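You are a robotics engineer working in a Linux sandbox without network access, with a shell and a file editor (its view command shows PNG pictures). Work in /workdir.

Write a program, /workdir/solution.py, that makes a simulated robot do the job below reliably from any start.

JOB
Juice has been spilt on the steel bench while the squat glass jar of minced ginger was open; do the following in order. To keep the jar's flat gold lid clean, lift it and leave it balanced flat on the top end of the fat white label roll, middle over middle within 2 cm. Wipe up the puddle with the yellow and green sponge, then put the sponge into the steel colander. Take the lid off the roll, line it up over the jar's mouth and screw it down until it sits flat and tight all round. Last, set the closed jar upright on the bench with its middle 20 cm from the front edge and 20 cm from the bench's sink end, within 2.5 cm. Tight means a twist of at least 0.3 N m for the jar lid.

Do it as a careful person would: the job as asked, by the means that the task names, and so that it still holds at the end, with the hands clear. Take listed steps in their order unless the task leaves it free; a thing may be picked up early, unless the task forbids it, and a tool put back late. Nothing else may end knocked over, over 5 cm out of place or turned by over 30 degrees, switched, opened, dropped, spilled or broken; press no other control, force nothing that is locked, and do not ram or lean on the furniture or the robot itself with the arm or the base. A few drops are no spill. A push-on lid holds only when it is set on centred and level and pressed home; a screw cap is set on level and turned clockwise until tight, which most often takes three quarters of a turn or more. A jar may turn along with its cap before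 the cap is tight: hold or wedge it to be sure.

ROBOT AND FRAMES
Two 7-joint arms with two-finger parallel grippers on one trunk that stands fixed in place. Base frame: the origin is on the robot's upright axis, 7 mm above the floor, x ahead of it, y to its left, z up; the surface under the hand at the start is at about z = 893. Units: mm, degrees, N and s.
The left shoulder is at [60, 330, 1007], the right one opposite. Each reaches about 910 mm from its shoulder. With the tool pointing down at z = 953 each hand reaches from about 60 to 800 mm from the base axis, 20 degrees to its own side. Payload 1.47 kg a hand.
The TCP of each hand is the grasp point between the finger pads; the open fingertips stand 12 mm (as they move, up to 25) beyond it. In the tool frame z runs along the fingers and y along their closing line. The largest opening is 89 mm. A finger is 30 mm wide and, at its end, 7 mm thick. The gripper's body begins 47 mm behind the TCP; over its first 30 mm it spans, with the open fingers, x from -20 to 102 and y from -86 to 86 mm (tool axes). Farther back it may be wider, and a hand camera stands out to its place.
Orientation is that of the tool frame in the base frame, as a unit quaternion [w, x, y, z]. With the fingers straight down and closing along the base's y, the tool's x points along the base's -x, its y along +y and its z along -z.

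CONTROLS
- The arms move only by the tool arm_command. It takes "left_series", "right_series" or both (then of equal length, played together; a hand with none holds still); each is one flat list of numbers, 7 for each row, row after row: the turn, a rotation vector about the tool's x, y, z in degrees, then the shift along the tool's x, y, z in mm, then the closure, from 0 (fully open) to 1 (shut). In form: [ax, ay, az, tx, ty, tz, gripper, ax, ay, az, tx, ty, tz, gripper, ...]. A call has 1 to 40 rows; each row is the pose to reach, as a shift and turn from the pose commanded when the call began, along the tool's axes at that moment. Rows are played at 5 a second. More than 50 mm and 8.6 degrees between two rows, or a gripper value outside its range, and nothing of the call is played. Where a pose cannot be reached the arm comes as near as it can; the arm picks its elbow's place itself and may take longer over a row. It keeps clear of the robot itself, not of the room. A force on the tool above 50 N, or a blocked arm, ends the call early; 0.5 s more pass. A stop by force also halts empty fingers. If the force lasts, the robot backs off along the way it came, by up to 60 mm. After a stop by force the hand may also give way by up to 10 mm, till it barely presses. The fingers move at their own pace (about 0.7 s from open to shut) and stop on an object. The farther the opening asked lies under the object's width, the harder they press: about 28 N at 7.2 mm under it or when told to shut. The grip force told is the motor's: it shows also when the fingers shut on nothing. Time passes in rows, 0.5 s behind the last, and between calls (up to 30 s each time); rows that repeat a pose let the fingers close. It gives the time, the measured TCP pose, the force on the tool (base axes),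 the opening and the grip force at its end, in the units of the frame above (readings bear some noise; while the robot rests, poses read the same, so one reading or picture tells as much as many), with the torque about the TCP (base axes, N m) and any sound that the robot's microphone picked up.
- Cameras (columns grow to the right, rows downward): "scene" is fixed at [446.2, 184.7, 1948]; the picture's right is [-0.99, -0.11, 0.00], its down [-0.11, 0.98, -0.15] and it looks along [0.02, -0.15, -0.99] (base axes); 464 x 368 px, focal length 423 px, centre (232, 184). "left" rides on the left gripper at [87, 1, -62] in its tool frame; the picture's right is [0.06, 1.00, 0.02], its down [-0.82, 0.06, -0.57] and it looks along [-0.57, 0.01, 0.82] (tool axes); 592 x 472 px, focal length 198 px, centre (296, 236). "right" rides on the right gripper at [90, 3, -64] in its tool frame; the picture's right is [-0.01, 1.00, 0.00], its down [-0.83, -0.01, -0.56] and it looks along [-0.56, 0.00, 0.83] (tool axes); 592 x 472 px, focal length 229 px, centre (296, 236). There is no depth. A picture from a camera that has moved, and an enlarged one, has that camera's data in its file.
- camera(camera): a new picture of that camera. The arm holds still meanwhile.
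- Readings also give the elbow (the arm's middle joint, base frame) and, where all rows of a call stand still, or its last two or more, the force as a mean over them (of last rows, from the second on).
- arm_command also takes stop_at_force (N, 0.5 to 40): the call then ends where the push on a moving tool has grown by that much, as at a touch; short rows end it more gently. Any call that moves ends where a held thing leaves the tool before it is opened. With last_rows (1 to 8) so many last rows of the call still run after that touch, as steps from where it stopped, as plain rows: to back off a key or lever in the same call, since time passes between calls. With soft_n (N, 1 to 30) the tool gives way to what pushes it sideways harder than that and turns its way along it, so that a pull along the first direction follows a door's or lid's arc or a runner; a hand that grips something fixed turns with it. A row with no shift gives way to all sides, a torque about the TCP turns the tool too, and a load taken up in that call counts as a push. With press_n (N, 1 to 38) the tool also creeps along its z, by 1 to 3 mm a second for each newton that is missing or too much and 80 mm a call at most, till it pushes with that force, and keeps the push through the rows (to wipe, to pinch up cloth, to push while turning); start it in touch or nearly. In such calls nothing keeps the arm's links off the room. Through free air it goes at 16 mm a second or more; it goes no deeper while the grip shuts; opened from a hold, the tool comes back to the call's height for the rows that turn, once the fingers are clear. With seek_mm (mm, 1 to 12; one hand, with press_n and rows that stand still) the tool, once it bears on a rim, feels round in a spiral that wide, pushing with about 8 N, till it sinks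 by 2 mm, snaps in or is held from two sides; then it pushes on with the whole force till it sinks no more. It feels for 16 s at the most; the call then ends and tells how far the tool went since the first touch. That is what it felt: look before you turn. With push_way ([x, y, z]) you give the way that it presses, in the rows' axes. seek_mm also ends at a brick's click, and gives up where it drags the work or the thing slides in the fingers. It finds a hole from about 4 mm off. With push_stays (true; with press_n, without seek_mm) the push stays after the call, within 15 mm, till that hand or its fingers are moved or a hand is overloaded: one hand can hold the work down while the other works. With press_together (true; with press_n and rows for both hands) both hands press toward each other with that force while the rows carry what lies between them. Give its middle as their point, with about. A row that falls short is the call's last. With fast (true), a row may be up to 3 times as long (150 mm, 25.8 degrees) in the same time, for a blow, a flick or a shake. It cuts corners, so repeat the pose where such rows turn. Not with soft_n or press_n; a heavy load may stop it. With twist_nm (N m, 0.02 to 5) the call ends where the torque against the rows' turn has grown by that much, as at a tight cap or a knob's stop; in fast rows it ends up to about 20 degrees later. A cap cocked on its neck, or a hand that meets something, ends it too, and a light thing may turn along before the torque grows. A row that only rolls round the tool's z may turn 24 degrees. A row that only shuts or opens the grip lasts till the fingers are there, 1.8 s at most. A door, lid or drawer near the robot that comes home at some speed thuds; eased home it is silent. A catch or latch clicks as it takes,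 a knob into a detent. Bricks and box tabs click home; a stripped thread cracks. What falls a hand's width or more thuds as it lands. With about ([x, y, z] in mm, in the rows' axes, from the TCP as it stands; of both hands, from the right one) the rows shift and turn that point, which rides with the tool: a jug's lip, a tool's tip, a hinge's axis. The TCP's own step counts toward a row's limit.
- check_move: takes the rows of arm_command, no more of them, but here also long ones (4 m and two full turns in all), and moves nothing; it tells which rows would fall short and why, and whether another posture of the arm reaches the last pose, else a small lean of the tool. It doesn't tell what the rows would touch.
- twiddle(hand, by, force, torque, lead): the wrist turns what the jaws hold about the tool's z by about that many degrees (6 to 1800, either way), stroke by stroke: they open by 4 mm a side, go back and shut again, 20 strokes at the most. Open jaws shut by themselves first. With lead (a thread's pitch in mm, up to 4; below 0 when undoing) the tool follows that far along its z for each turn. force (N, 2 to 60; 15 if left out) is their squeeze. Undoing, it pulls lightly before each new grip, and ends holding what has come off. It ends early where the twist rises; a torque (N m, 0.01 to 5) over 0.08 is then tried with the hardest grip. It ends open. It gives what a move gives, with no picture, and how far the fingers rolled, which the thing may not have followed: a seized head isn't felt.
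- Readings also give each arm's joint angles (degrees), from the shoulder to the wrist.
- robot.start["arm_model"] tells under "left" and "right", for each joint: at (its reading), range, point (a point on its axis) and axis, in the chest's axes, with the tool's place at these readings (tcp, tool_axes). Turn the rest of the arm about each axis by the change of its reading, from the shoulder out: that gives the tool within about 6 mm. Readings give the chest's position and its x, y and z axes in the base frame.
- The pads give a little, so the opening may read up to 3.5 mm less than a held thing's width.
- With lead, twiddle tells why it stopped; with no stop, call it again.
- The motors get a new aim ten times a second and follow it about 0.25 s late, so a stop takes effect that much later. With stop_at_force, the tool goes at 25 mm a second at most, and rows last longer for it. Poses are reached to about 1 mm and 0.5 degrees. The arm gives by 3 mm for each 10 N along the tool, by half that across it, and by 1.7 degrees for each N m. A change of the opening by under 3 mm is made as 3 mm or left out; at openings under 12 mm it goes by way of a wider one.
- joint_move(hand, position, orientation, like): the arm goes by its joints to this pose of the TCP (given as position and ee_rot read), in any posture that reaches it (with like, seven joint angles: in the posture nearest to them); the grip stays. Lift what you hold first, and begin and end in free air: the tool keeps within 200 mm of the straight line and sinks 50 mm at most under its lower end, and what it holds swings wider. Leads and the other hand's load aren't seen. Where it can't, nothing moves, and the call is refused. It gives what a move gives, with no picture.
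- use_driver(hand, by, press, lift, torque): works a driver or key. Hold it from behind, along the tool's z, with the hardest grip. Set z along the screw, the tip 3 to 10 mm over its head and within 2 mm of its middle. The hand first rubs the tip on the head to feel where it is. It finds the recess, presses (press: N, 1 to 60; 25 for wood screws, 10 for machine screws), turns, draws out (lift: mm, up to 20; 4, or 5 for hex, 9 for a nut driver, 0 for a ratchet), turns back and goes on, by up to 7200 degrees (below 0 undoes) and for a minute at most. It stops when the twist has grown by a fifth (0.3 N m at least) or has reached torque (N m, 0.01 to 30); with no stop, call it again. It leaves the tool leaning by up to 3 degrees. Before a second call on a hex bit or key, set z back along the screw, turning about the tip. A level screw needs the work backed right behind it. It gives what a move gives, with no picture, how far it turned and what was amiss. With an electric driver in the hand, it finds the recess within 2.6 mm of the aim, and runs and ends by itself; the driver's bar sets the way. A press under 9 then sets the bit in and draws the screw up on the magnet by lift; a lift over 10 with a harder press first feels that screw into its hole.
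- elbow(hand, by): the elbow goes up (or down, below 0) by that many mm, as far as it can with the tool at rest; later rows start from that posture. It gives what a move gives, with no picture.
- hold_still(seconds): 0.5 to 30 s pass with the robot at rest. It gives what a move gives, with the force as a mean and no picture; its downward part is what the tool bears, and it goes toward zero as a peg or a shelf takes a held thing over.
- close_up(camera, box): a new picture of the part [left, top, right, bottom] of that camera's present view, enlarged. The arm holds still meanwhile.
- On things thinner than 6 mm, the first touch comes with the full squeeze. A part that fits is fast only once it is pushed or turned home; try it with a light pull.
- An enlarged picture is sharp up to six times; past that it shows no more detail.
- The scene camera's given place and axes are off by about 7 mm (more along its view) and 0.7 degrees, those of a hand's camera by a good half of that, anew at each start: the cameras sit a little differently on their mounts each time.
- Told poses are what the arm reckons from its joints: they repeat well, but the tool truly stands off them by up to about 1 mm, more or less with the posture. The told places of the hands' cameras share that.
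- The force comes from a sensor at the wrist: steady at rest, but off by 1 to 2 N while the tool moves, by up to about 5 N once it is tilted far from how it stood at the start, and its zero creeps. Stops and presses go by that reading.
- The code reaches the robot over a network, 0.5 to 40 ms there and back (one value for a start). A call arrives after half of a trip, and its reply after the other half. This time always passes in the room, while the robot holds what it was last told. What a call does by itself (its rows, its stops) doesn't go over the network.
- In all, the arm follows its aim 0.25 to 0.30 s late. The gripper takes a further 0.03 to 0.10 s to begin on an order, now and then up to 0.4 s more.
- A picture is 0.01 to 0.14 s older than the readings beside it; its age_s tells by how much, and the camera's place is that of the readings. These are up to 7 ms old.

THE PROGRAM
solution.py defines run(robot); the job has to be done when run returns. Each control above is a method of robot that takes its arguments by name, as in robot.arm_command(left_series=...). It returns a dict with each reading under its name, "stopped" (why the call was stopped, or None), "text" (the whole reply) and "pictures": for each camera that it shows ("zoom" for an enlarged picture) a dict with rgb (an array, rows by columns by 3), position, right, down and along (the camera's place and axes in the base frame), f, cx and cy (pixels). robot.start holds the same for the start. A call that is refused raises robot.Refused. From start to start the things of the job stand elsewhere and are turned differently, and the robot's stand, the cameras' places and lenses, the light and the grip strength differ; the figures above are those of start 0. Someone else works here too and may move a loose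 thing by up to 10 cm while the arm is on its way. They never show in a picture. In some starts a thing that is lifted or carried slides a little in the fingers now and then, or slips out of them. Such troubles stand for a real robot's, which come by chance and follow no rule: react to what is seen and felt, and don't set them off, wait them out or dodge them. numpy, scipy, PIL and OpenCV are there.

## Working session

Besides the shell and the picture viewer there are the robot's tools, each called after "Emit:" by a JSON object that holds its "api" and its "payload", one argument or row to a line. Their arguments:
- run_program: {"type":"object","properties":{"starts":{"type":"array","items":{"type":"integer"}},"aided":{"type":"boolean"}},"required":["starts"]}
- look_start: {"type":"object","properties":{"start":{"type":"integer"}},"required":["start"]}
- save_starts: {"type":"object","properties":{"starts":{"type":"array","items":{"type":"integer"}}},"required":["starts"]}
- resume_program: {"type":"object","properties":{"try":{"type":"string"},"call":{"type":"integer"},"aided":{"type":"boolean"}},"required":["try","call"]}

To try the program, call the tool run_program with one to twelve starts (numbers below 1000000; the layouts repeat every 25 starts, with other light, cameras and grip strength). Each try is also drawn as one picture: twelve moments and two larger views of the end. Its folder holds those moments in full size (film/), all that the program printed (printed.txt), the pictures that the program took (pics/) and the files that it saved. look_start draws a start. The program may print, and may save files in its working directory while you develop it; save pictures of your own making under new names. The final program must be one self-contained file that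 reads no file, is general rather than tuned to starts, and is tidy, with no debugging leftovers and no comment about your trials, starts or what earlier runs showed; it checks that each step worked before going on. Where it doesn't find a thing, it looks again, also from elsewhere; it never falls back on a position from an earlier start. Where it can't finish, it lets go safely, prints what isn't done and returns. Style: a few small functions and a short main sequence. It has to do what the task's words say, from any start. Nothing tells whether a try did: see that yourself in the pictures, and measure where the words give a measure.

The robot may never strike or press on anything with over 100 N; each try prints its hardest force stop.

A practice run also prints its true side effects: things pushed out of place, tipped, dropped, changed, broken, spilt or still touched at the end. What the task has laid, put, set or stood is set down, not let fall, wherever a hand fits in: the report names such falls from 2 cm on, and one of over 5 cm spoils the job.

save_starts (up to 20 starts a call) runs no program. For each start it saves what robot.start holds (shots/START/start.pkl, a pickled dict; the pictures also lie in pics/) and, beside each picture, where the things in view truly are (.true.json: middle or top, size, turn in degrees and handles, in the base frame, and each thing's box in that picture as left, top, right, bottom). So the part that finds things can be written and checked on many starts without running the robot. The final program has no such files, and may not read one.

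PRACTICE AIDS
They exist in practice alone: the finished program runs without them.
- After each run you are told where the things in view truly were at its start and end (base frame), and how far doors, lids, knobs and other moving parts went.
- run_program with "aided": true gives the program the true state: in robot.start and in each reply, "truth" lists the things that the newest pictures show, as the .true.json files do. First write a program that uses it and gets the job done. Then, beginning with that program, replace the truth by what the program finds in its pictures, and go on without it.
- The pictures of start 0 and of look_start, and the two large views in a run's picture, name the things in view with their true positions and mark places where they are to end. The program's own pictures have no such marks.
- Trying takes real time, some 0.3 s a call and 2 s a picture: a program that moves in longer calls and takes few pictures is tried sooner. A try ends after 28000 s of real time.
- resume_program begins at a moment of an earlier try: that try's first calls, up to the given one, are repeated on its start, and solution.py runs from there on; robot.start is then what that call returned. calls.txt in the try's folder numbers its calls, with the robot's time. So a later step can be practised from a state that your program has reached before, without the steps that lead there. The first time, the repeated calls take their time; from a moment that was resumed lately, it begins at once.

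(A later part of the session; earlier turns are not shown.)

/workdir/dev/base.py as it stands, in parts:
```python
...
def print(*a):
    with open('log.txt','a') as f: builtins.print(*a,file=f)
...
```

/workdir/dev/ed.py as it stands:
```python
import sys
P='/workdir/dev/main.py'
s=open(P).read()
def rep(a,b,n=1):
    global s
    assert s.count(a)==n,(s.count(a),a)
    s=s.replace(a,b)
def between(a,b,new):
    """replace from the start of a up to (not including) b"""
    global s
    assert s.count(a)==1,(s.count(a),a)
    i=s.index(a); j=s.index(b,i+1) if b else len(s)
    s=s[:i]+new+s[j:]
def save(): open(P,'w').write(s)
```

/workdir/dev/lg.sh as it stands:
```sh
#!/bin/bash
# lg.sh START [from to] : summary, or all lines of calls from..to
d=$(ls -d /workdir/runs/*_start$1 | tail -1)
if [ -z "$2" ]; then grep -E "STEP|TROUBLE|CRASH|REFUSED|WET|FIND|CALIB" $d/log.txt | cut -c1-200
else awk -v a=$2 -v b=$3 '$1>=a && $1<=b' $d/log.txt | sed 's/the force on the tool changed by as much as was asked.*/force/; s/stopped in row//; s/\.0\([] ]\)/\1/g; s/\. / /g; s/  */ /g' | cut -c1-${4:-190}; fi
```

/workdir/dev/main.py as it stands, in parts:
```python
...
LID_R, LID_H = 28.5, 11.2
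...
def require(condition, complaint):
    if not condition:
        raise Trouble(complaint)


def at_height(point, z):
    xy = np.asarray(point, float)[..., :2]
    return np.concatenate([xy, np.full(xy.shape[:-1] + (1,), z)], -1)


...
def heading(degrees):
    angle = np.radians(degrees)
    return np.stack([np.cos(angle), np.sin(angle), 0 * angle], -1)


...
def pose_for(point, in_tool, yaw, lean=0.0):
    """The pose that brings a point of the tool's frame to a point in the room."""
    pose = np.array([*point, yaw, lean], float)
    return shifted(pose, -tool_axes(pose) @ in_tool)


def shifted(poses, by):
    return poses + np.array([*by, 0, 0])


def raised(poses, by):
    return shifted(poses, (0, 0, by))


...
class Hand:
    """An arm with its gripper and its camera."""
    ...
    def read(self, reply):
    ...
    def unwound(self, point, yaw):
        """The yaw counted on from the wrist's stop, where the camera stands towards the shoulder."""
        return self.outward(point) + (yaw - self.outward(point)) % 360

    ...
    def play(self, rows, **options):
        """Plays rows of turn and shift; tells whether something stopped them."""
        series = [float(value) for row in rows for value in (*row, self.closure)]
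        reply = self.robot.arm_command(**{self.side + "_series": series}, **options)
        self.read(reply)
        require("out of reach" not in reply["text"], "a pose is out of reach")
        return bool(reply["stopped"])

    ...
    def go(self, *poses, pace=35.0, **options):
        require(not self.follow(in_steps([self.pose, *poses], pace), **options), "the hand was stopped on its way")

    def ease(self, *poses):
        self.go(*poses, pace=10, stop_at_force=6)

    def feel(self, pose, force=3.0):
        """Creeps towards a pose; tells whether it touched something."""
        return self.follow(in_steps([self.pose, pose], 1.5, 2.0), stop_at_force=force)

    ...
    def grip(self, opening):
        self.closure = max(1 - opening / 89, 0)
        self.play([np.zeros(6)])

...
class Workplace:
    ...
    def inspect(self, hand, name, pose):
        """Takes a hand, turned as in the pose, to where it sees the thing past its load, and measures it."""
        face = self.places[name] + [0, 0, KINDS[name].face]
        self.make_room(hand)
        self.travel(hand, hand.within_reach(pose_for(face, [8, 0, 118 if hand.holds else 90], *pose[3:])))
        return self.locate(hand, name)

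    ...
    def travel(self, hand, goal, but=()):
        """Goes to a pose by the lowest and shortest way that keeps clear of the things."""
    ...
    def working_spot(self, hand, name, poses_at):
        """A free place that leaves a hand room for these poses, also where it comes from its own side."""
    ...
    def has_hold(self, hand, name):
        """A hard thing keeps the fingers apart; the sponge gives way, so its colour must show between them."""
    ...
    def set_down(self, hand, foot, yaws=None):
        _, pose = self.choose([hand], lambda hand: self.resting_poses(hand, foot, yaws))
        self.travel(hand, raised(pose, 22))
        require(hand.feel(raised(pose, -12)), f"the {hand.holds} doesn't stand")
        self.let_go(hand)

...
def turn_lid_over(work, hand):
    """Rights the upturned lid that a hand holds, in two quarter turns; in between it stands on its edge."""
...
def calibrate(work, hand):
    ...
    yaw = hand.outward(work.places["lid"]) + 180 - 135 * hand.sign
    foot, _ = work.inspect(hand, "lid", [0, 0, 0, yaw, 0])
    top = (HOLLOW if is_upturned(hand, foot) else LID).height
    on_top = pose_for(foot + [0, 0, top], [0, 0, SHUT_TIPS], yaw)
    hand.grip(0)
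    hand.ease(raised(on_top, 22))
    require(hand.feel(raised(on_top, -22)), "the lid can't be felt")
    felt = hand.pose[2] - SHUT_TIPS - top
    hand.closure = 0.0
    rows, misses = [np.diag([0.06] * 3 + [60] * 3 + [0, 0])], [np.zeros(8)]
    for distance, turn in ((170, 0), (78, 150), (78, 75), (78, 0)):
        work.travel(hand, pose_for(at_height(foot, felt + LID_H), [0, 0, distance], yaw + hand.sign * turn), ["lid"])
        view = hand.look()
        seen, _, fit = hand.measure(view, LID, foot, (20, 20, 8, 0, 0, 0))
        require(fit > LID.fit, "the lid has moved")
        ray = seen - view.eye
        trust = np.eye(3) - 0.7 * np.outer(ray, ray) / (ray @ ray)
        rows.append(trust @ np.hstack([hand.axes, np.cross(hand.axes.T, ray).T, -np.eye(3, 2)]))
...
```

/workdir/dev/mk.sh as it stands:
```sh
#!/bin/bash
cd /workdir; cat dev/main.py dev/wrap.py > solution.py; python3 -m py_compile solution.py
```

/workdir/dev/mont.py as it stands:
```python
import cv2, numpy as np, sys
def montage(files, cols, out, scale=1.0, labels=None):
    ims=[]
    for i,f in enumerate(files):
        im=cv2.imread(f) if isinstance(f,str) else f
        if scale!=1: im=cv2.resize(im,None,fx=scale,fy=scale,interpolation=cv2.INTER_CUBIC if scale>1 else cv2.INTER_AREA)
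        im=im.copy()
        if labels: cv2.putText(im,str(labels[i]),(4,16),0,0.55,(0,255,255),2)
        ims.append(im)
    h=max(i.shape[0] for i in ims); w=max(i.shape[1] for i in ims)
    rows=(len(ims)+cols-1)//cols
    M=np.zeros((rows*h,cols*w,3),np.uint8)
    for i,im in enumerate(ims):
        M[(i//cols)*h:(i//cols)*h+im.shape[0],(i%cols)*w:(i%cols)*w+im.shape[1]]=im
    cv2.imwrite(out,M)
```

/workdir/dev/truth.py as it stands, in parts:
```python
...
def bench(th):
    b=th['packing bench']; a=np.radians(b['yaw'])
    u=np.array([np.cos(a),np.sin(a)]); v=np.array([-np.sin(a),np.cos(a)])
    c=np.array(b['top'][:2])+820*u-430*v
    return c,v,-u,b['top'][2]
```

Emit:
{"api": "resume_program", "payload": {
  "try": "020_start5",
  "call": 74,
  "aided": true
}}

```text
start 5: the program ran to its end; ended at 692 s after 380 calls; force stops 0; side effects: sponge was laid on the spill, not wiped over it; picture: runs/021_start5/film.png
truly, at the start (base frame, mm): jar lid middle [292.0, 62.0, 897.0], turned -43.0 degrees; full label roll middle [596.0, 51.0, 922.0], turned 169.0 degrees; sponge middle [260.0, -171.0, 908.0]; colander middle [630.0, 290.0, 954.0], turned -98.0 degrees; ginger jar middle [228.0, 369.0, 915.0], turned -176.0 degrees; packing bench top [577.0, 530.0, 892.0], turned -90.0 degrees
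truly, at the end (base frame, mm): jar lid middle [361.0, 96.0, 897.0], turned -107.0 degrees; full label roll middle [596.0, 51.0, 922.0], turned 169.0 degrees; sponge middle [260.0, -171.0, 908.0]; colander middle [630.0, 290.0, 954.0], turned -98.0 degrees; ginger jar middle [228.0, 369.0, 915.0], turned -176.0 degrees; packing bench top [577.0, 530.0, 892.0], turned -90.0 degrees; strawberry middle [488.0, 538.0, 910.0], turned -59.0 degrees; returned clamshell lid middle [536.0, 546.0, 961.0], turned to -0.0 degrees (shut 0.0, open 150.0); strawberry middle [503.0, 502.0, 909.0], turned 124.0 degrees; mouldy strawberry middle [511.0, 563.0, 908.0], turned 118.0 degrees; returned clamshell middle [536.0, 546.0, 917.0], turned -148.0 degrees; strawberry middle [554.0, 527.0, 911.0], turned -58.0 degrees; strawberry middle [570.0, 588.0, 910.0], turned -57.0 degrees; strawberry middle [582.0, 555.0, 910.0], turned 121.0 degrees
truly, parts that move: returned clamshell lid turns from 0 (shut) to 150 (open) degrees: -0 at the start, -0 to -0 on the way, -0 at the end
Stopped, as the fingers missed the lid. Not done: resting the lid on the roll; wiping up the puddle; putting the sponge into the colander; finding the jar's place; bringing the jar between the hands; screwing the lid on tight; setting the jar in its place
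380 calls; troubles ['22:the lid has moved', '112:the fingers missed the lid', '150:the fingers missed the lid', '188:the fingers missed the lid', '226:the fingers missed the lid', '264:the fingers missed the lid', '302:the fingers missed the lid', '340:the fingers missed the lid', '378:the fingers missed the lid', '379:the hand was stopped on its way']
```

```bash
cd /workdir && dev/lg.sh 5 12 22 150; dev/lg.sh 5 | grep CALIB; dev/lg.sh 5 96 116 170;  dev/lg.sh 5 142 150 170; cat runs/021_start5/calls.txt | sed -n '178,186p'
```

```text
 12 119 r _bearings/calibrate/inspect/travel [459.9 101.3 101.2 362.6 0.2] F [ 0.3 -0.1 -0.1] Tz 0.01 w 88.8
 14 119 SEE r lid [460.2 102.9 -10.1] [0 0 0.] 1.01
 16 119 SEE r hollow [460.8 104.3 -10.1] [0 0 0.] 1.02
 17 121 r get_bearings/calibrate/grip [459.9 101.1 101.1 362.6 0.2] F [ 0.2 -0.2 -0.2] Tz 0.00 w 0.0
 18 124 r get_bearings/calibrate/ease/go [460 102.7 38.6 362.6 -0.2] F [ 0.2 -0.1 0.1] Tz 0.01 w 0.0
 19 127 r get_bearings/calibrate/feel [460.2 103.4 21.6 362.6 -0.2] F [ 0 -0.2 0.9] Tz 0.00 w 0 15 (right hand): the force on the tool changed by as m
 20 129 r get_bearings/calibrate/travel [460.3 101.6 175.9 362.6 0.1] F [ 0.3 -0.2 -0.3] Tz 0.00 w 88.8
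 22 129 SEE r lid [464.6 93.2 -1.6] [0 0 0.] 0.07 err [-44.4 41.2 -0.6] tilt 180 yaw -62.0
 22 129 TROUBLE the lid has moved get_bearings/calibrate/require
 59   176 CALIBRATE (array([ 3.4, -1.5, -2.9]), array([-0.5, -0.3, -0. ]), np.float64(891.8))
 80   210 CALIBRATE (array([2.6, 0.2, 3.9]), array([-0.1, -0.1, -0. ]), np.float64(892.0))
 96 232 l rest_lid_on_roll/take_lid/take/go [514 74.6 48.7 15.7 0.2] F [-0.3 -0.2 -0.1] Tz -0.01 w 55.9
 97 234 l _lid/turn_lid_over/set_down/travel [349.4 50.4 45.7 0.7 -0.5] F [-0.5 0.3 0.2] Tz 0.00 w 55.9
 98 238 l ke_lid/turn_lid_over/set_down/feel [350 50 23.6 0.7 -0.2] F [-0.1 0.1 0.7] Tz 0.00 w 55.9 17 (left hand): the force on the tool changed by as muc
 99 239 l turn_lid_over/set_down/let_go/grip [350 50 23.6 0.7 -0.2] F [-0.2 0 0.2] Tz 0.01 w 70.3
100 240 l d/turn_lid_over/set_down/let_go/go [349.5 50.5 50.2 0.7 -0.1] F [ 0.2 0.4 -0.2] Tz -0.01 w 70.3
101 244 l e_lid/turn_lid_over/inspect/travel [352.2 57.4 100.9 80 0 ] F [-0.2 -0.1 -0.2] Tz -0.01 w 70.3
103 244 SEE l lid [349.7 49.7 0.9] [0 0 0.] 1.05 err [-0.3 -0.3 1.9] tilt 180 yaw -73.0
104 244 l n_roll/take_lid/turn_lid_over/grip [352.2 57.4 100.6 80 0.1] F [-0.2 -0.4 -0.1] Tz 0.00 w 67.2
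105 247 l roll/take_lid/turn_lid_over/travel [350.6 59 61.4 80.1 -54.7] F [-0.4 0.4 -0.5] Tz 0.05 w 67.2
106 249 l oll/take_lid/turn_lid_over/ease/go [351 58.2 25.2 80.1 -55 ] F [0.1 0.4 0.3] Tz 0.02 w 67.2
107 250 l n_roll/take_lid/turn_lid_over/grip [351.1 58.2 25.1 80.1 -55 ] F [0 0.1 0.3] Tz 0.01 w 55.6
108 255 l _on_roll/take_lid/turn_lid_over/go [346.6 29 50.9 80.3 36.8] F [-0.6 -0.1 0.3] Tz -0.07 w 55.9
109 258 l n_roll/take_lid/turn_lid_over/feel [345.9 29.8 36.3 80.1 37 ] F [-0.4 -0.7 0.7] Tz -0.02 w 55.9 12 (left hand): the force on the tool changed by as muc
110 259 l n_roll/take_lid/turn_lid_over/grip [345.9 29.9 36.3 80.1 37 ] F [-0.2 -0.4 0.4] Tz -0.01 w 68.0
111 262 l oll/take_lid/turn_lid_over/ease/go [353.7 72.2 30.1 79.8 -54.8] F [0.3 0.9 0.1] Tz -0.03 w 68.0
112 263 l n_roll/take_lid/turn_lid_over/grip [353.7 71.3 30.4 79.8 -54.9] F [-0.2 0 2.6] Tz -0.05 w 0.0
112 263 TROUBLE the fingers missed the lid oll/take_lid/turn_lid_over/require
113 264 l recover [353.8 71.4 30.4 79.8 -54.9] F [-0.4 0 2.6] Tz -0.03 w 0.0
114 266 l recover/grip [353.6 71.9 29.6 79.8 -55 ] F [ 0.4 0.4 -0.1] Tz -0.04 w 88.3
115 268 l recover [354.3 72.1 150.4 79.8 -54.9] F [ 0.1 0.3 -0.6] Tz -0.02 w 88.3
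116 270 r recover [ 270.3 -430.7 301 284.6 -0 ] F [ 0.1 0.1 -0.1] Tz 0.00 w 88.8
142 305 l n_roll/take_lid/turn_lid_over/grip [351.7 58 100.1 79.7 -0 ] F [-0.3 0 0 ] Tz -0.01 w 68.0
143 308 l roll/take_lid/turn_lid_over/travel [352 57.9 60.6 80 -54.9] F [ 0.2 0.3 -0.2] Tz -0.02 w 68.0
144 310 l oll/take_lid/turn_lid_over/ease/go [351.7 57.6 25.9 80 -54.9] F [-0.3 0.7 0 ] Tz 0.05 w 68.0
145 311 l n_roll/take_lid/turn_lid_over/grip [351.7 57.8 25.7 80 -55.2] F [0.1 0.9 0 ] Tz 0.01 w 56.9
146 315 l _on_roll/take_lid/turn_lid_over/go [346.2 28.6 50.6 80.2 37.2] F [-0.5 -0.3 0.6] Tz -0.04 w 56.9
147 318 l n_roll/take_lid/turn_lid_over/feel [345.9 29.5 35.8 80.1 37.2] F [-1.2 -0.7 0.4] Tz -0.06 w 56.9 12 (left hand): the force on the tool changed by as muc
148 319 l n_roll/take_lid/turn_lid_over/grip [345.9 29.5 35.8 80.1 37.2] F [-0.5 -0.8 0 ] Tz -0.03 w 68.0
149 323 l oll/take_lid/turn_lid_over/ease/go [353.9 71.4 29.8 79.9 -55.2] F [ 0 0.7 -0.5] Tz 0.01 w 68.0
150 324 l n_roll/take_lid/turn_lid_over/grip [354.4 70.8 31.4 79.9 -54.9] F [0.4 0.5 0.5] Tz -0.02 w 0 1 (left hand): the held thing left the tool; the comman
150 324 TROUBLE the fingers missed the lid oll/take_lid/turn_lid_over/require
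178 244.5 s arm_command
179 247.1 s arm_command
180 249.0 s arm_command
181 250.5 s arm_command
182 254.6 s arm_command
183 257.5 s arm_command
184 258.9 s arm_command
185 262.0 s arm_command
186 263.4 s arm_command
```

```bash
cd /workdir && cat > dev/x1.py <<'E'

np.set_printoptions(precision=1, suppress=True)
def run(robot):
    h = Hand(robot, "left"); h.bench = 892; h.read(robot.start); h.closure = 1
    def tell(tag):
        r = robot.camera(camera="left")
        print(tag, h.pose, h.width, [(t['centre'], t.get('tilt'), t.get('foot_top_z')) for t in r['truth'] if t['name'] == 'jar lid'])
    tell('held')
    h.grip(68); tell('open')
    h.play(np.zeros((5, 6))); tell('wait')
    c = np.array([349.7, 49.7, 28.5])
    for k, lean in ((-6, 15), (0, -10), (6, -35), (11, -55)):
        h.ease(pose_for(c, [k, 0, 18.6], 80, lean)); tell(lean)
E
cat dev/main.py dev/x1.py > solution.py
```

```text
(no output)
```

Emit:
{"api": "resume_program", "payload": {
  "try": "021_start5",
  "call": 183,
  "aided": true
}}

```text
start 5: the program ran to its end; ended at 267 s after 13 calls; force stops 0; side effects: sponge was laid on the spill, not wiped over it; the hand isn't clear of ginger jar/cap; picture: runs/022_start5/film.png
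truly, at the start (base frame, mm): jar lid middle [292.0, 62.0, 897.0], turned -43.0 degrees; full label roll middle [596.0, 51.0, 922.0], turned 169.0 degrees; sponge middle [260.0, -171.0, 908.0]; colander middle [630.0, 290.0, 954.0], turned -98.0 degrees; ginger jar middle [228.0, 369.0, 915.0], turned -176.0 degrees; packing bench top [577.0, 530.0, 892.0], turned -90.0 degrees
truly, at the end (base frame, mm): 
truly, parts that move: returned clamshell lid turns from 0 (shut) to 150 (open) degrees: -0 at the start, -0 to -0 on the way, -0 at the end; spray bottle trigger turns from 0 (shut) to 20 (open) degrees: -0 at the start, -0 to -0 on the way, -0 at the end
held [346.2  29.9  36.1  80.   37. ] 55.6 [([350.0, 50.0, 920.0], 88, [882.0, 958.0])]
open [346.2  29.9  36.   80.   37. ] 68.0 []
wait [346.2  29.9  36.   80.   37. ] 68.0 []
15 [347.7  39.5  44.9  79.8  15.3] 68.0 []
-10 [350.5  53.1  46.8  80.1  -9.9] 68.0 []
-35 [351.7  64.3  39.1  79.9 -35.5] 68.0 []
-55 [353.9  71.5  31.4  79.9 -54.7] 68.0 []
```

```bash
cd /workdir && python3 - <<'E'
import sys,glob; sys.path.insert(0,'dev')
from mont import montage
F=sorted(glob.glob('runs/022_start5/pics/*left.png'))[-7:]
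montage(F,4,'view/a.png',0.55,[f[-12:] for f in F])
E
```

```text
(no output)
```

View /workdir/view/a.png

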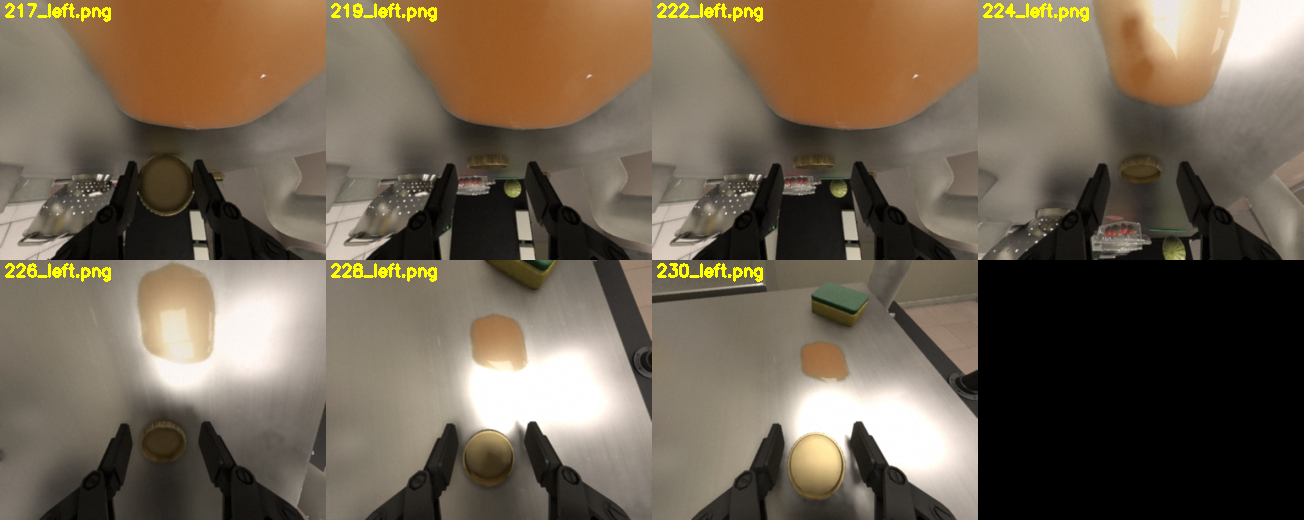

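```bash
cd /workdir && cat > dev/x1.py <<'E'

np.set_printoptions(precision=1, suppress=True)
def run(robot):
    h = Hand(robot, "left"); h.bench = 892; h.read(robot.start); h.closure = 1
    def tell(tag):
        r = robot.camera(camera="left")
        print(tag, h.pose, h.force, h.width, [(t['centre'], t.get('tilt')) for t in r['truth'] if t['name'] == 'jar lid'])
    tell('held')
    c = np.array([349.7, 49.7, 0])
    for phi, lean in ((90, 37), (75, 37), (60, 37), (45, 25), (30, 10), (18, -5)):
        p = c - heading(80) * (5.6 + 29 * np.cos(np.radians(phi))) + [0, 0, 27 * np.sin(np.radians(phi))]
        h.feel(pose_for(p, [-12, 0, 18.6], 80, lean), 20); tell(phi)
    h.grip(68); h.go(raised(h.pose, 60)); tell('end')
E
cat dev/main.py dev/x1.py > solution.py
```

```text
(no output)
```

Emit:
{"api": "resume_program", "payload": {
  "try": "021_start5",
  "call": 183,
  "aided": true
}}

```text
start 5: the program ran to its end; ended at 272 s after 16 calls; force stops 0; side effects: sponge was laid on the spill, not wiped over it; picture: runs/023_start5/film.png
truly, at the start (base frame, mm): jar lid middle [292.0, 62.0, 897.0], turned -43.0 degrees; full label roll middle [596.0, 51.0, 922.0], turned 169.0 degrees; sponge middle [260.0, -171.0, 908.0]; colander middle [630.0, 290.0, 954.0], turned -98.0 degrees; ginger jar middle [228.0, 369.0, 915.0], turned -176.0 degrees; packing bench top [577.0, 530.0, 892.0], turned -90.0 degrees
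truly, at the end (base frame, mm): jar lid middle [339.0, 23.0, 897.0], turned 55.0 degrees; full label roll middle [596.0, 51.0, 922.0], turned 169.0 degrees; sponge middle [260.0, -171.0, 908.0]; colander middle [630.0, 290.0, 954.0], turned -98.0 degrees; ginger jar middle [228.0, 369.0, 915.0], turned -176.0 degrees; packing bench top [577.0, 530.0, 892.0], turned -90.0 degrees; temperature log card middle [753.0, 40.0, 892.0], turned -118.0 degrees
held [346.2  29.9  36.1  80.   37. ] [-0.6 -0.2  0.2] 55.6 [([350.0, 50.0, 920.0], 88)]
90 [345.4  24.5  35.8  79.6  37.2] [0.4 1.3 3. ] 55.6 [([349.0, 44.0, 920.0], 88)]
75 [344.8  18.2  35.7  80.5  37.5] [0.7 5.  8.1] 55.6 [([348.0, 38.0, 920.0], 87)]
60 [342.6   5.9  35.   79.7  36.8] [ 0.6  0.7 15. ] 55.6 [([346.0, 26.0, 920.0], 65)]
45 [341.9   0.6  33.9  79.8  24.6] [ 0.5 -4.7 15.6] 55.6 [([345.0, 20.0, 917.0], 50)]
30 [341.8   0.8  33.6  79.7   9.5] [ -0.5 -10.5  19.1] 55.6 [([345.0, 17.0, 915.0], 42)]
18 [340.7  10.7  22.4  80.3  -2.6] [-1.3  2.6  4.1] 55.6 [([343.0, 22.0, 904.0], 14)]
end [341.3  10.2  80.9  80.3  -3. ] [0.  0.2 0.3] 67.6 [([339.0, 23.0, 897.0], 0)]
```

```bash
cd /workdir && cat > /tmp/e.py <<'E'
import sys; sys.path.insert(0,'/workdir/dev')
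from ed import *
between('def turn_lid_over','def calibrate','''def turn_lid_over(work, hand):
    """Rights the upturned lid that a hand holds: swings it up on its edge, and rolls it on over the bench."""
    def pose(foot, height, lean):
        return pose_for(at_height(foot, height), [-12, 0, 18.6], hand.unwound(foot, 80 * hand.sign), lean)

    foot = work.working_spot(hand, "lid", lambda foot: [pose(foot, 10, lean) for lean in (-55, -25, 0, 37)])
    work.set_down(hand, foot + 35 * heading(80 * hand.sign))
    foot, _ = work.inspect(hand, "lid", pose(foot, 0, 0))
    hand.grip(68)
    work.travel(hand, pose(foot, 40, -55))
    hand.ease(pose(foot, LID_H / 2, -55))
    hand.grip(0)
    require(work.has_hold(hand, "lid"), "the fingers missed the lid")
    hand.go(pose(foot, 36, -55), pose(foot, 36, 37), pace=10)
    hand.feel(pose(foot, LID_R - 6, 37))
    hand.go(shifted(hand.pose, -35 * heading(hand.pose[3])), pace=2, press_n=16, push_way=(-hand.axes[2]).tolist())
    hand.grip(68)
    hand.go(raised(hand.pose, 40))


''')
save()
E
python3 /tmp/e.py; dev/mk.sh
```

```text
(no output)
```

Emit:
{"api": "resume_program", "payload": {
  "try": "020_start5",
  "call": 74,
  "aided": true
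}}

```text
start 5: the program ran to its end; ended at 647 s after 371 calls; force stops 0; side effects: none; picture: runs/024_start5/film.png
truly, at the start (base frame, mm): jar lid middle [292.0, 62.0, 897.0], turned -43.0 degrees; full label roll middle [596.0, 51.0, 922.0], turned 169.0 degrees; sponge middle [260.0, -171.0, 908.0]; colander middle [630.0, 290.0, 954.0], turned -98.0 degrees; ginger jar middle [228.0, 369.0, 915.0], turned -176.0 degrees; packing bench top [577.0, 530.0, 892.0], turned -90.0 degrees
truly, at the end (base frame, mm): jar lid middle [352.0, -87.0, 937.0], turned -80.0 degrees; full label roll middle [600.0, 55.0, 922.0], turned 169.0 degrees; sponge middle [629.0, 289.0, 930.0]; colander middle [630.0, 290.0, 954.0], turned -98.0 degrees; ginger jar middle [352.0, -87.0, 915.0], turned 113.0 degrees; packing bench top [577.0, 530.0, 892.0], turned -90.0 degrees; strawberry middle [488.0, 538.0, 910.0], turned -59.0 degrees; returned clamshell lid middle [536.0, 546.0, 961.0], turned to -0.0 degrees (shut 0.0, open 150.0); strawberry middle [503.0, 502.0, 909.0], turned 124.0 degrees; mouldy strawberry middle [511.0, 563.0, 908.0], turned 118.0 degrees; returned clamshell middle [536.0, 546.0, 917.0], turned -148.0 degrees; strawberry middle [554.0, 527.0, 911.0], turned -58.0 degrees; strawberry middle [570.0, 588.0, 910.0], turned -57.0 degrees; strawberry middle [582.0, 555.0, 910.0], turned 121.0 degrees
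truly, parts that move: returned clamshell lid turns from 0 (shut) to 150 (open) degrees: -0 at the start, -0 to -0 on the way, -0 at the end; spray bottle trigger turns from 0 (shut) to 20 (open) degrees: -0 at the start, -0 to -0 on the way, -0 at the end
371 calls; troubles ['22:the lid has moved', '50:the lid has moved', '78:the lid has moved', '168:the lid lay upside down']
```

```bash
cd /workdir && dev/lg.sh 5 36 78 150 | grep -E "SEE|TROU|feel"; dev/lg.sh 5 160 168 150; dev/lg.sh 5 169 300 150 | grep -E "fit_lid/feel|SEE"
```

```text
 42 152 SEE r lid [430.8 213.3 -6.1] [0 0 0.] 1.12
 44 152 SEE r hollow [430.7 213.4 -6.1] [0 0 0.] 1.12
 47 161 r get_bearings/calibrate/feel [430.7 213.6 21.6 370.2 0.1] F [0.2 0 0.8] Tz 0.00 w 0 18 (right hand): the force on the tool changed by as mu
 50 164 SEE r lid [437.1 228.5 -15.4] [0 0 0.] 0.05 err [101.1 96.5 -14.4] tilt 180 yaw 162.0
 50 164 TROUBLE the lid has moved get_bearings/calibrate/require
 70 187 SEE r lid [337.9 132.2 -6 ] [0 0 0.] 1.13 err [ 1.9 0.2 -5 ] tilt 180 yaw 162.0
 72 187 SEE r hollow [337.7 132.2 -6 ] [0 0 0.] 1.07 err [ 1.7 0.2 -5 ] tilt 180 yaw 162.0
 75 195 r get_bearings/calibrate/feel [337.9 132.5 21.7 373.9 0 ] F [0.1 0.1 0.3] Tz 0.00 w 0 17 (right hand): the force on the tool changed by as mu
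 78 198 SEE r lid [350.9 151.1 -12.7] [0 0 0.] 0.14 err [ 24.9 51.1 -11.7] tilt 180 yaw 160.0
 78 198 TROUBLE the lid has moved get_bearings/calibrate/require
160 310 l n_roll/take_lid/turn_lid_over/grip [377.7 93.3 101.2 79.8 0.1] F [ 0.2 -0.2 0.1] Tz 0.00 w 67.6
161 312 l roll/take_lid/turn_lid_over/travel [377.6 92.2 59.5 80 -55.1] F [-0.1 0.7 0.1] Tz 0.04 w 67.6
162 314 l oll/take_lid/turn_lid_over/ease/go [377.5 93 26.2 80 -55.1] F [-0.2 0.7 -0.3] Tz 0.05 w 67.6
163 316 l n_roll/take_lid/turn_lid_over/grip [377.6 93.1 26.3 80 -55.1] F [-0.3 0.6 0 ] Tz 0.05 w 55.9
164 320 l _on_roll/take_lid/turn_lid_over/go [372.7 64.9 44.4 80.3 37.1] F [-0.6 -0.2 0.4] Tz -0.05 w 55.9
165 322 l n_roll/take_lid/turn_lid_over/feel [373 64.4 36 79.8 37 ] F [-0.2 -0.6 0.4] Tz 0.00 w 55.9 9 (left hand): the force on the tool changed by a
166 326 l _on_roll/take_lid/turn_lid_over/go [369.3 32.8 26.2 80.1 37.5] F [-0.2 8.2 15.2] Tz -0.18 w 55.6
167 327 l n_roll/take_lid/turn_lid_over/grip [369.3 32.7 26.3 79.9 37.5] F [-0.6 0 0.2] Tz -0.05 w 67.6
168 328 l _on_roll/take_lid/turn_lid_over/go [366.2 30.1 59.2 79.8 36.7] F [-0.9 -0.5 -0.6] Tz -0.06 w 67.6
168 328 TROUBLE the lid lay upside down rest_lid_on_roll/take_lid/require
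183 348 SEE l lid [374.4 37.1 -0.8] [0 0 0.] 1.15 err [0.4 0.1 0.2] tilt 0 yaw 161.0
185 348 SEE l hollow [373.8 36.3 -0.8] [0 0 0.] 0.08 err [-0.2 -0.7 0.2] tilt 0 yaw 161.0
193 360 SEE l roll [595.7 50.4 -0.3] [0 0 0.] 1.28 err [-0.3 -0.6 0.7] tilt 0 yaw 169.0
195 360 SEE l lid [597.3 55.3 155.6] [-0.5 -0.3 0 ] 1.24 err [0.3 0.3 0.6] tilt 0 yaw -154.0
198 365 l rest_lid_on_roll/fit_lid/feel [589.1 42.5 86.3 47 12.2] F [-0.5 0 0.3] Tz 0.00 w 56.4
199 367 l rest_lid_on_roll/fit_lid/feel [594.7 49.8 85.5 47 8.4] F [-0.5 -0.7 -0.6] Tz 0.01 w 56.4
200 369 l rest_lid_on_roll/fit_lid/feel [600.8 54.9 83 47 -0.1] F [-0.3 0.1 0 ] Tz 0.02 w 56.4
201 370 l rest_lid_on_roll/fit_lid/feel [600 54.5 77.6 47 -0.1] F [-0.2 0.5 0.3] Tz 0.01 w 56.4 6 (left hand): the force on the tool changed by as muc
203 370 SEE l lid [599.9 54.7 53.8] [-0.4 -0.2 0 ] 1.21 err [-0.1 0.7 0.8] tilt 0 yaw -155.0
208 374 SEE l lid [599.5 54.4 53.9] [-0.5 0.8 0 ] 1.23 err [-0.5 0.4 0.9] tilt 0 yaw -155.0
217 388 SEE l sponge [ 258.8 -171.6 1.2] [ 0 0 -45.2] 1.42 err [-1.2 -0.6 1.7] tilt None yaw None
220 395 SEE l sponge [ 259.2 -170.9 -3.6] [ 0 0 -45.4] 1.57 err [-0.8 0.1 -3.1] tilt None yaw None
242 446 SEE l colander [629.2 290 2.8] [0 0 0.] 1.00 err [-0.8 0 3.8] tilt 0 yaw -98.0
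267 494 SEE l jar [228 368.7 -0.7] [0 0 0.] 1.19 err [ 0 -0.3 0.3] tilt 0 yaw -176.0
285 527 SEE l lid [599.5 54.5 54.1] [-0.4 1 0 ] 1.24 err [-0.5 0.5 1.1] tilt 0 yaw -155.0
287 527 SEE l hollow [600.4 54.3 54.1] [0 0 0.] 0.08 err [0.4 0.3 1.1] tilt 0 yaw -155.0
295 539 SEE l jar [370.6 50.2 -0.6] [0 0 0.] 1.28 err [-0.4 0.2 0.4] tilt 0 yaw 114.0
297 539 SEE l lid [379 53.6 130.9] [-0.1 -0.3 0 ] 1.24 err [ 0 0.6 -0.1] tilt 0 yaw -169.0
300 544 l close_jar/fit_lid/feel [361.3 46.8 72 17.8 8.7] F [-0.1 0.3 -0.5] Tz 0.02 w 56.4
```

```bash
cd /workdir && cat > /tmp/e.py <<'E'
import sys; sys.path.insert(0,'/workdir/dev')
from ed import *
rep('''    hand.closure = 0.0
    rows''','''    hand.go(raised(hand.pose, 20))
    hand.grip(89)
    rows''')
save()
E
python3 /tmp/e.py; dev/mk.sh
```

```text
(no output)
```

Emit:
{"api": "run_program", "payload": {
  "starts": [11,12,13,14,15,17,18,19],
  "aided": true
}}

```text
start 11: the program ran to its end; ended at 416 s after 280 calls; force stops 0; side effects: none; picture: runs/025_start11/film.png
truly, at the start (base frame, mm): jar lid middle [325.0, 75.0, 902.0], turned -39.0 degrees; full label roll middle [483.0, -4.0, 927.0], turned -106.0 degrees; sponge middle [653.0, -41.0, 912.0]; colander middle [647.0, 354.0, 959.0], turned -102.0 degrees; ginger jar middle [511.0, 138.0, 920.0], turned 5.0 degrees; packing bench top [576.0, 582.0, 896.0], turned -86.0 degrees
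truly, at the end (base frame, mm): jar lid middle [396.0, -50.0, 942.0], turned 30.0 degrees; full label roll middle [490.0, -4.0, 927.0], turned -106.0 degrees; sponge middle [648.0, 352.0, 934.0]; colander middle [647.0, 354.0, 959.0], turned -102.0 degrees; ginger jar middle [396.0, -50.0, 920.0], turned -33.0 degrees; packing bench top [576.0, 582.0, 896.0], turned -86.0 degrees; returned clamshell lid middle [560.0, 602.0, 966.0], turned to -0.0 degrees (shut 0.0, open 150.0); strawberry middle [553.0, 554.0, 915.0], turned 13.0 degrees; mouldy strawberry middle [535.0, 584.0, 913.0], turned -170.0 degrees; strawberry middle [529.0, 648.0, 916.0], turned 15.0 degrees; returned clamshell middle [560.0, 602.0, 922.0], turned -76.0 degrees; strawberry middle [591.0, 557.0, 916.0], turned -164.0 degrees
truly, parts that move: returned clamshell lid turns from 0 (shut) to 150 (open) degrees: -0 at the start, -0 to -0 on the way, -0 at the end; spray bottle trigger turns from 0 (shut) to 20 (open) degrees: -0 at the start, -0 to -0 on the way, -0 at the end
280 calls; troubles []

start 12: the program ran to its end; ended at 419 s after 282 calls; force stops 0; side effects: none; picture: runs/025_start12/film.png
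truly, at the start (base frame, mm): jar lid middle [358.0, 15.0, 903.0], turned -69.0 degrees; full label roll middle [453.0, 112.0, 929.0], turned -28.0 degrees; sponge middle [466.0, -279.0, 914.0]; colander middle [708.0, 239.0, 960.0], turned -107.0 degrees; ginger jar middle [474.0, 359.0, 922.0], turned -60.0 degrees; packing bench top [655.0, 484.0, 898.0], turned -91.0 degrees
truly, at the end (base frame, mm): jar lid middle [418.0, -127.0, 944.0], turned 8.0 degrees; full label roll middle [458.0, 113.0, 929.0], turned -29.0 degrees; sponge middle [706.0, 240.0, 936.0]; colander middle [708.0, 239.0, 960.0], turned -107.0 degrees; ginger jar middle [418.0, -127.0, 922.0], turned -119.0 degrees; packing bench top [655.0, 484.0, 898.0], turned -91.0 degrees; returned clamshell lid middle [607.0, 513.0, 967.0], turned to -0.0 degrees (shut 0.0, open 150.0); strawberry middle [583.0, 470.0, 917.0], turned -7.0 degrees; returned clamshell middle [607.0, 513.0, 923.0], turned -96.0 degrees
truly, parts that move: returned clamshell lid turns from 0 (shut) to 150 (open) degrees: -0 at the start, -0 to -0 on the way, -0 at the end
282 calls; troubles []

start 13: the program ran to its end; ended at 456 s after 303 calls; force stops 0; side effects: none; picture: runs/025_start13/film.png
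truly, at the start (base frame, mm): jar lid middle [338.0, 10.0, 901.0], turned -80.0 degrees; full label roll middle [432.0, 59.0, 926.0], turned 73.0 degrees; sponge middle [646.0, -243.0, 911.0]; colander middle [685.0, 278.0, 958.0], turned -92.0 degrees; ginger jar middle [424.0, 318.0, 919.0], turned -117.0 degrees; packing bench top [611.0, 515.0, 895.0], turned -87.0 degrees
truly, at the end (base frame, mm): jar lid middle [419.0, -114.0, 941.0], turned 9.0 degrees; full label roll middle [437.0, 60.0, 926.0], turned 73.0 degrees; sponge middle [684.0, 277.0, 933.0]; colander middle [685.0, 278.0, 958.0], turned -92.0 degrees; ginger jar middle [419.0, -114.0, 919.0], turned -52.0 degrees; returned clamshell lid middle [571.0, 514.0, 965.0], turned to -0.0 degrees (shut 0.0, open 150.0); strawberry middle [521.0, 536.0, 915.0], turned 47.0 degrees; mouldy strawberry middle [561.0, 485.0, 912.0], turned -137.0 degrees; returned clamshell middle [571.0, 514.0, 921.0], turned -43.0 degrees; strawberry middle [591.0, 470.0, 914.0], turned 46.0 degrees; strawberry middle [585.0, 536.0, 914.0], turned 47.0 degrees
truly, parts that move: returned clamshell lid turns from 0 (shut) to 150 (open) degrees: -0 at the start, -0 to -0 on the way, -0 at the end; soap dispenser pump slides from 0 (shut) to 12 (open) mm: -0 at the start, -0 to -0 on the way, -0 at the end
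303 calls; troubles ['170:the fingers missed the jar']

start 14: the program ran to its end; ended at 401 s after 284 calls; force stops 0; side effects: none; picture: runs/025_start14/film.png
truly, at the start (base frame, mm): jar lid middle [331.0, -26.0, 914.0], turned -150.0 degrees; full label roll middle [531.0, -28.0, 939.0], turned -98.0 degrees; sponge middle [502.0, -148.0, 924.0]; colander middle [692.0, 186.0, 971.0], turned -90.0 degrees; ginger jar middle [234.0, 1.0, 932.0], turned -46.0 degrees; packing bench top [664.0, 428.0, 908.0], turned -96.0 degrees
truly, at the end (base frame, mm): jar lid middle [369.0, -160.0, 954.0], turned -62.0 degrees; full label roll middle [536.0, -30.0, 939.0], turned -98.0 degrees; sponge middle [690.0, 186.0, 946.0]; colander middle [692.0, 186.0, 971.0], turned -90.0 degrees; ginger jar middle [369.0, -160.0, 932.0], turned -53.0 degrees; packing bench top [664.0, 428.0, 908.0], turned -96.0 degrees; strawberry middle [597.0, 445.0, 927.0], turned -32.0 degrees; returned clamshell lid middle [637.0, 474.0, 978.0], turned to -0.0 degrees (shut 0.0, open 150.0); mouldy strawberry middle [606.0, 478.0, 926.0], turned 145.0 degrees
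truly, parts that move: returned clamshell lid turns from 0 (shut) to 150 (open) degrees: -0 at the start, -0 to -0 on the way, -0 at the end; spray bottle trigger turns from 0 (shut) to 20 (open) degrees: -0 at the start, -0 to -0 on the way, -0 at the end
284 calls; troubles ['152:the hand was stopped on its way']

start 15: the program ran to its end; ended at 403 s after 286 calls; force stops 0; side effects: none; picture: runs/025_start15/film.png
truly, at the start (base frame, mm): jar lid middle [345.0, -13.0, 913.0], turned -126.0 degrees; full label roll middle [674.0, -132.0, 938.0], turned -24.0 degrees; sponge middle [290.0, -240.0, 924.0]; colander middle [682.0, 262.0, 970.0], turned -94.0 degrees; ginger jar middle [463.0, 158.0, 931.0], turned -86.0 degrees; packing bench top [609.0, 476.0, 907.0], turned -88.0 degrees
truly, at the end (base frame, mm): jar lid middle [404.0, -146.0, 953.0], turned -31.0 degrees; full label roll middle [679.0, -135.0, 938.0], turned -24.0 degrees; sponge middle [682.0, 262.0, 946.0]; colander middle [682.0, 262.0, 970.0], turned -94.0 degrees; ginger jar middle [404.0, -146.0, 931.0], turned -129.0 degrees; packing bench top [609.0, 476.0, 907.0], turned -88.0 degrees; returned clamshell lid middle [550.0, 517.0, 977.0], turned to -0.0 degrees (shut 0.0, open 150.0); strawberry middle [509.0, 553.0, 928.0], turned 29.0 degrees; mouldy strawberry middle [531.0, 492.0, 924.0], turned -156.0 degrees; strawberry middle [554.0, 468.0, 926.0], turned 27.0 degrees; returned clamshell middle [550.0, 517.0, 933.0], turned -62.0 degrees; strawberry middle [543.0, 562.0, 927.0], turned -153.0 degrees; strawberry middle [570.0, 533.0, 927.0], turned 28.0 degrees; strawberry middle [591.0, 480.0, 926.0], turned -150.0 degrees
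truly, parts that move: returned clamshell lid turns from 0 (shut) to 150 (open) degrees: -0 at the start, -0 to -0 on the way, -0 at the end; spray bottle trigger turns from 0 (shut) to 20 (open) degrees: -0 at the start, -0 to -0 on the way, -0 at the end
286 calls; troubles ['73:the hand was stopped on its way']

start 17: the program ran to its end; ended at 440 s after 304 calls; force stops 0; side effects: none; picture: runs/025_start17/film.png
truly, at the start (base frame, mm): jar lid middle [387.0, -36.0, 904.0], turned -133.0 degrees; full label roll middle [720.0, 15.0, 929.0], turned 74.0 degrees; sponge middle [609.0, -169.0, 915.0]; colander middle [732.0, 221.0, 961.0], turned -105.0 degrees; ginger jar middle [435.0, 173.0, 922.0], turned 167.0 degrees; packing bench top [683.0, 450.0, 899.0], turned -91.0 degrees
truly, at the end (base frame, mm): jar lid middle [441.0, -162.0, 944.0], turned -23.0 degrees; full label roll middle [722.0, 20.0, 929.0], turned 74.0 degrees; sponge middle [731.0, 221.0, 937.0]; colander middle [732.0, 221.0, 961.0], turned -105.0 degrees; ginger jar middle [441.0, -162.0, 922.0], turned 140.0 degrees; packing bench top [683.0, 450.0, 899.0], turned -91.0 degrees; strawberry middle [590.0, 559.0, 917.0], turned 48.0 degrees
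truly, parts that move: returned clamshell lid turns from 0 (shut) to 150 (open) degrees: -0 at the start, -0 to -0 on the way, -0 at the end; spray bottle trigger turns from 0 (shut) to 20 (open) degrees: -0 at the start, -0 to -0 on the way, -0 at the end; second supply cabinet drawer slides from 0 (shut) to 475 (open) mm: 0 at the start, 0 to 0 on the way, 0 at the end
304 calls; troubles []

start 18: the program ran to its end; ended at 387 s after 264 calls; force stops 0; side effects: none; picture: runs/025_start18/film.png
truly, at the start (base frame, mm): jar lid middle [332.0, 30.0, 898.0], turned -117.0 degrees; full label roll middle [627.0, -25.0, 924.0], turned 70.0 degrees; sponge middle [337.0, -243.0, 909.0]; colander middle [583.0, 176.0, 955.0], turned 63.0 degrees; ginger jar middle [328.0, 124.0, 917.0], turned -39.0 degrees; packing bench top [631.0, 496.0, 893.0], turned -92.0 degrees
truly, at the end (base frame, mm): jar lid middle [382.0, -112.0, 939.0], turned 46.0 degrees; full label roll middle [624.0, -19.0, 924.0], turned 70.0 degrees; sponge middle [581.0, 176.0, 931.0]; colander middle [583.0, 176.0, 955.0], turned 63.0 degrees; ginger jar middle [382.0, -112.0, 917.0], turned -41.0 degrees; packing bench top [631.0, 496.0, 893.0], turned -92.0 degrees; returned clamshell lid middle [603.0, 523.0, 962.0], turned to -0.0 degrees (shut 0.0, open 150.0); strawberry middle [575.0, 483.0, 912.0], turned -12.0 degrees; mouldy strawberry middle [573.0, 517.0, 910.0], turned 165.0 degrees; strawberry middle [611.0, 469.0, 911.0], turned 170.0 degrees; returned clamshell middle [603.0, 523.0, 919.0], turned -101.0 degrees
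truly, parts that move: returned clamshell lid turns from 0 (shut) to 150 (open) degrees: -0 at the start, -0 to -0 on the way, -0 at the end; spray bottle trigger turns from 0 (shut) to 20 (open) degrees: -0 at the start, -0 to -0 on the way, -0 at the end
264 calls; troubles []

start 19: the program ran to its end; ended at 407 s after 281 calls; force stops 0; side effects: none; picture: runs/025_start19/film.png
truly, at the start (base frame, mm): jar lid middle [346.0, 40.0, 904.0], turned -137.0 degrees; full label roll middle [472.0, 44.0, 930.0], turned 170.0 degrees; sponge middle [584.0, -128.0, 915.0]; colander middle [709.0, 276.0, 961.0], turned -96.0 degrees; ginger jar middle [387.0, 291.0, 923.0], turned -84.0 degrees; packing bench top [659.0, 520.0, 899.0], turned -92.0 degrees
truly, at the end (base frame, mm): jar lid middle [415.0, -91.0, 945.0], turned -43.0 degrees; full label roll middle [479.0, 45.0, 930.0], turned 170.0 degrees; sponge middle [706.0, 275.0, 937.0]; colander middle [709.0, 276.0, 961.0], turned -96.0 degrees; ginger jar middle [415.0, -91.0, 923.0], turned -124.0 degrees; packing bench top [659.0, 520.0, 899.0], turned -92.0 degrees
truly, parts that move: spray bottle trigger turns from 0 (shut) to 20 (open) degrees: -0 at the start, -0 to -0 on the way, -0 at the end; returned clamshell lid turns from 0 (shut) to 150 (open) degrees: -0 at the start, -0 to -0 on the way, -0 at the end
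281 calls; troubles []
```

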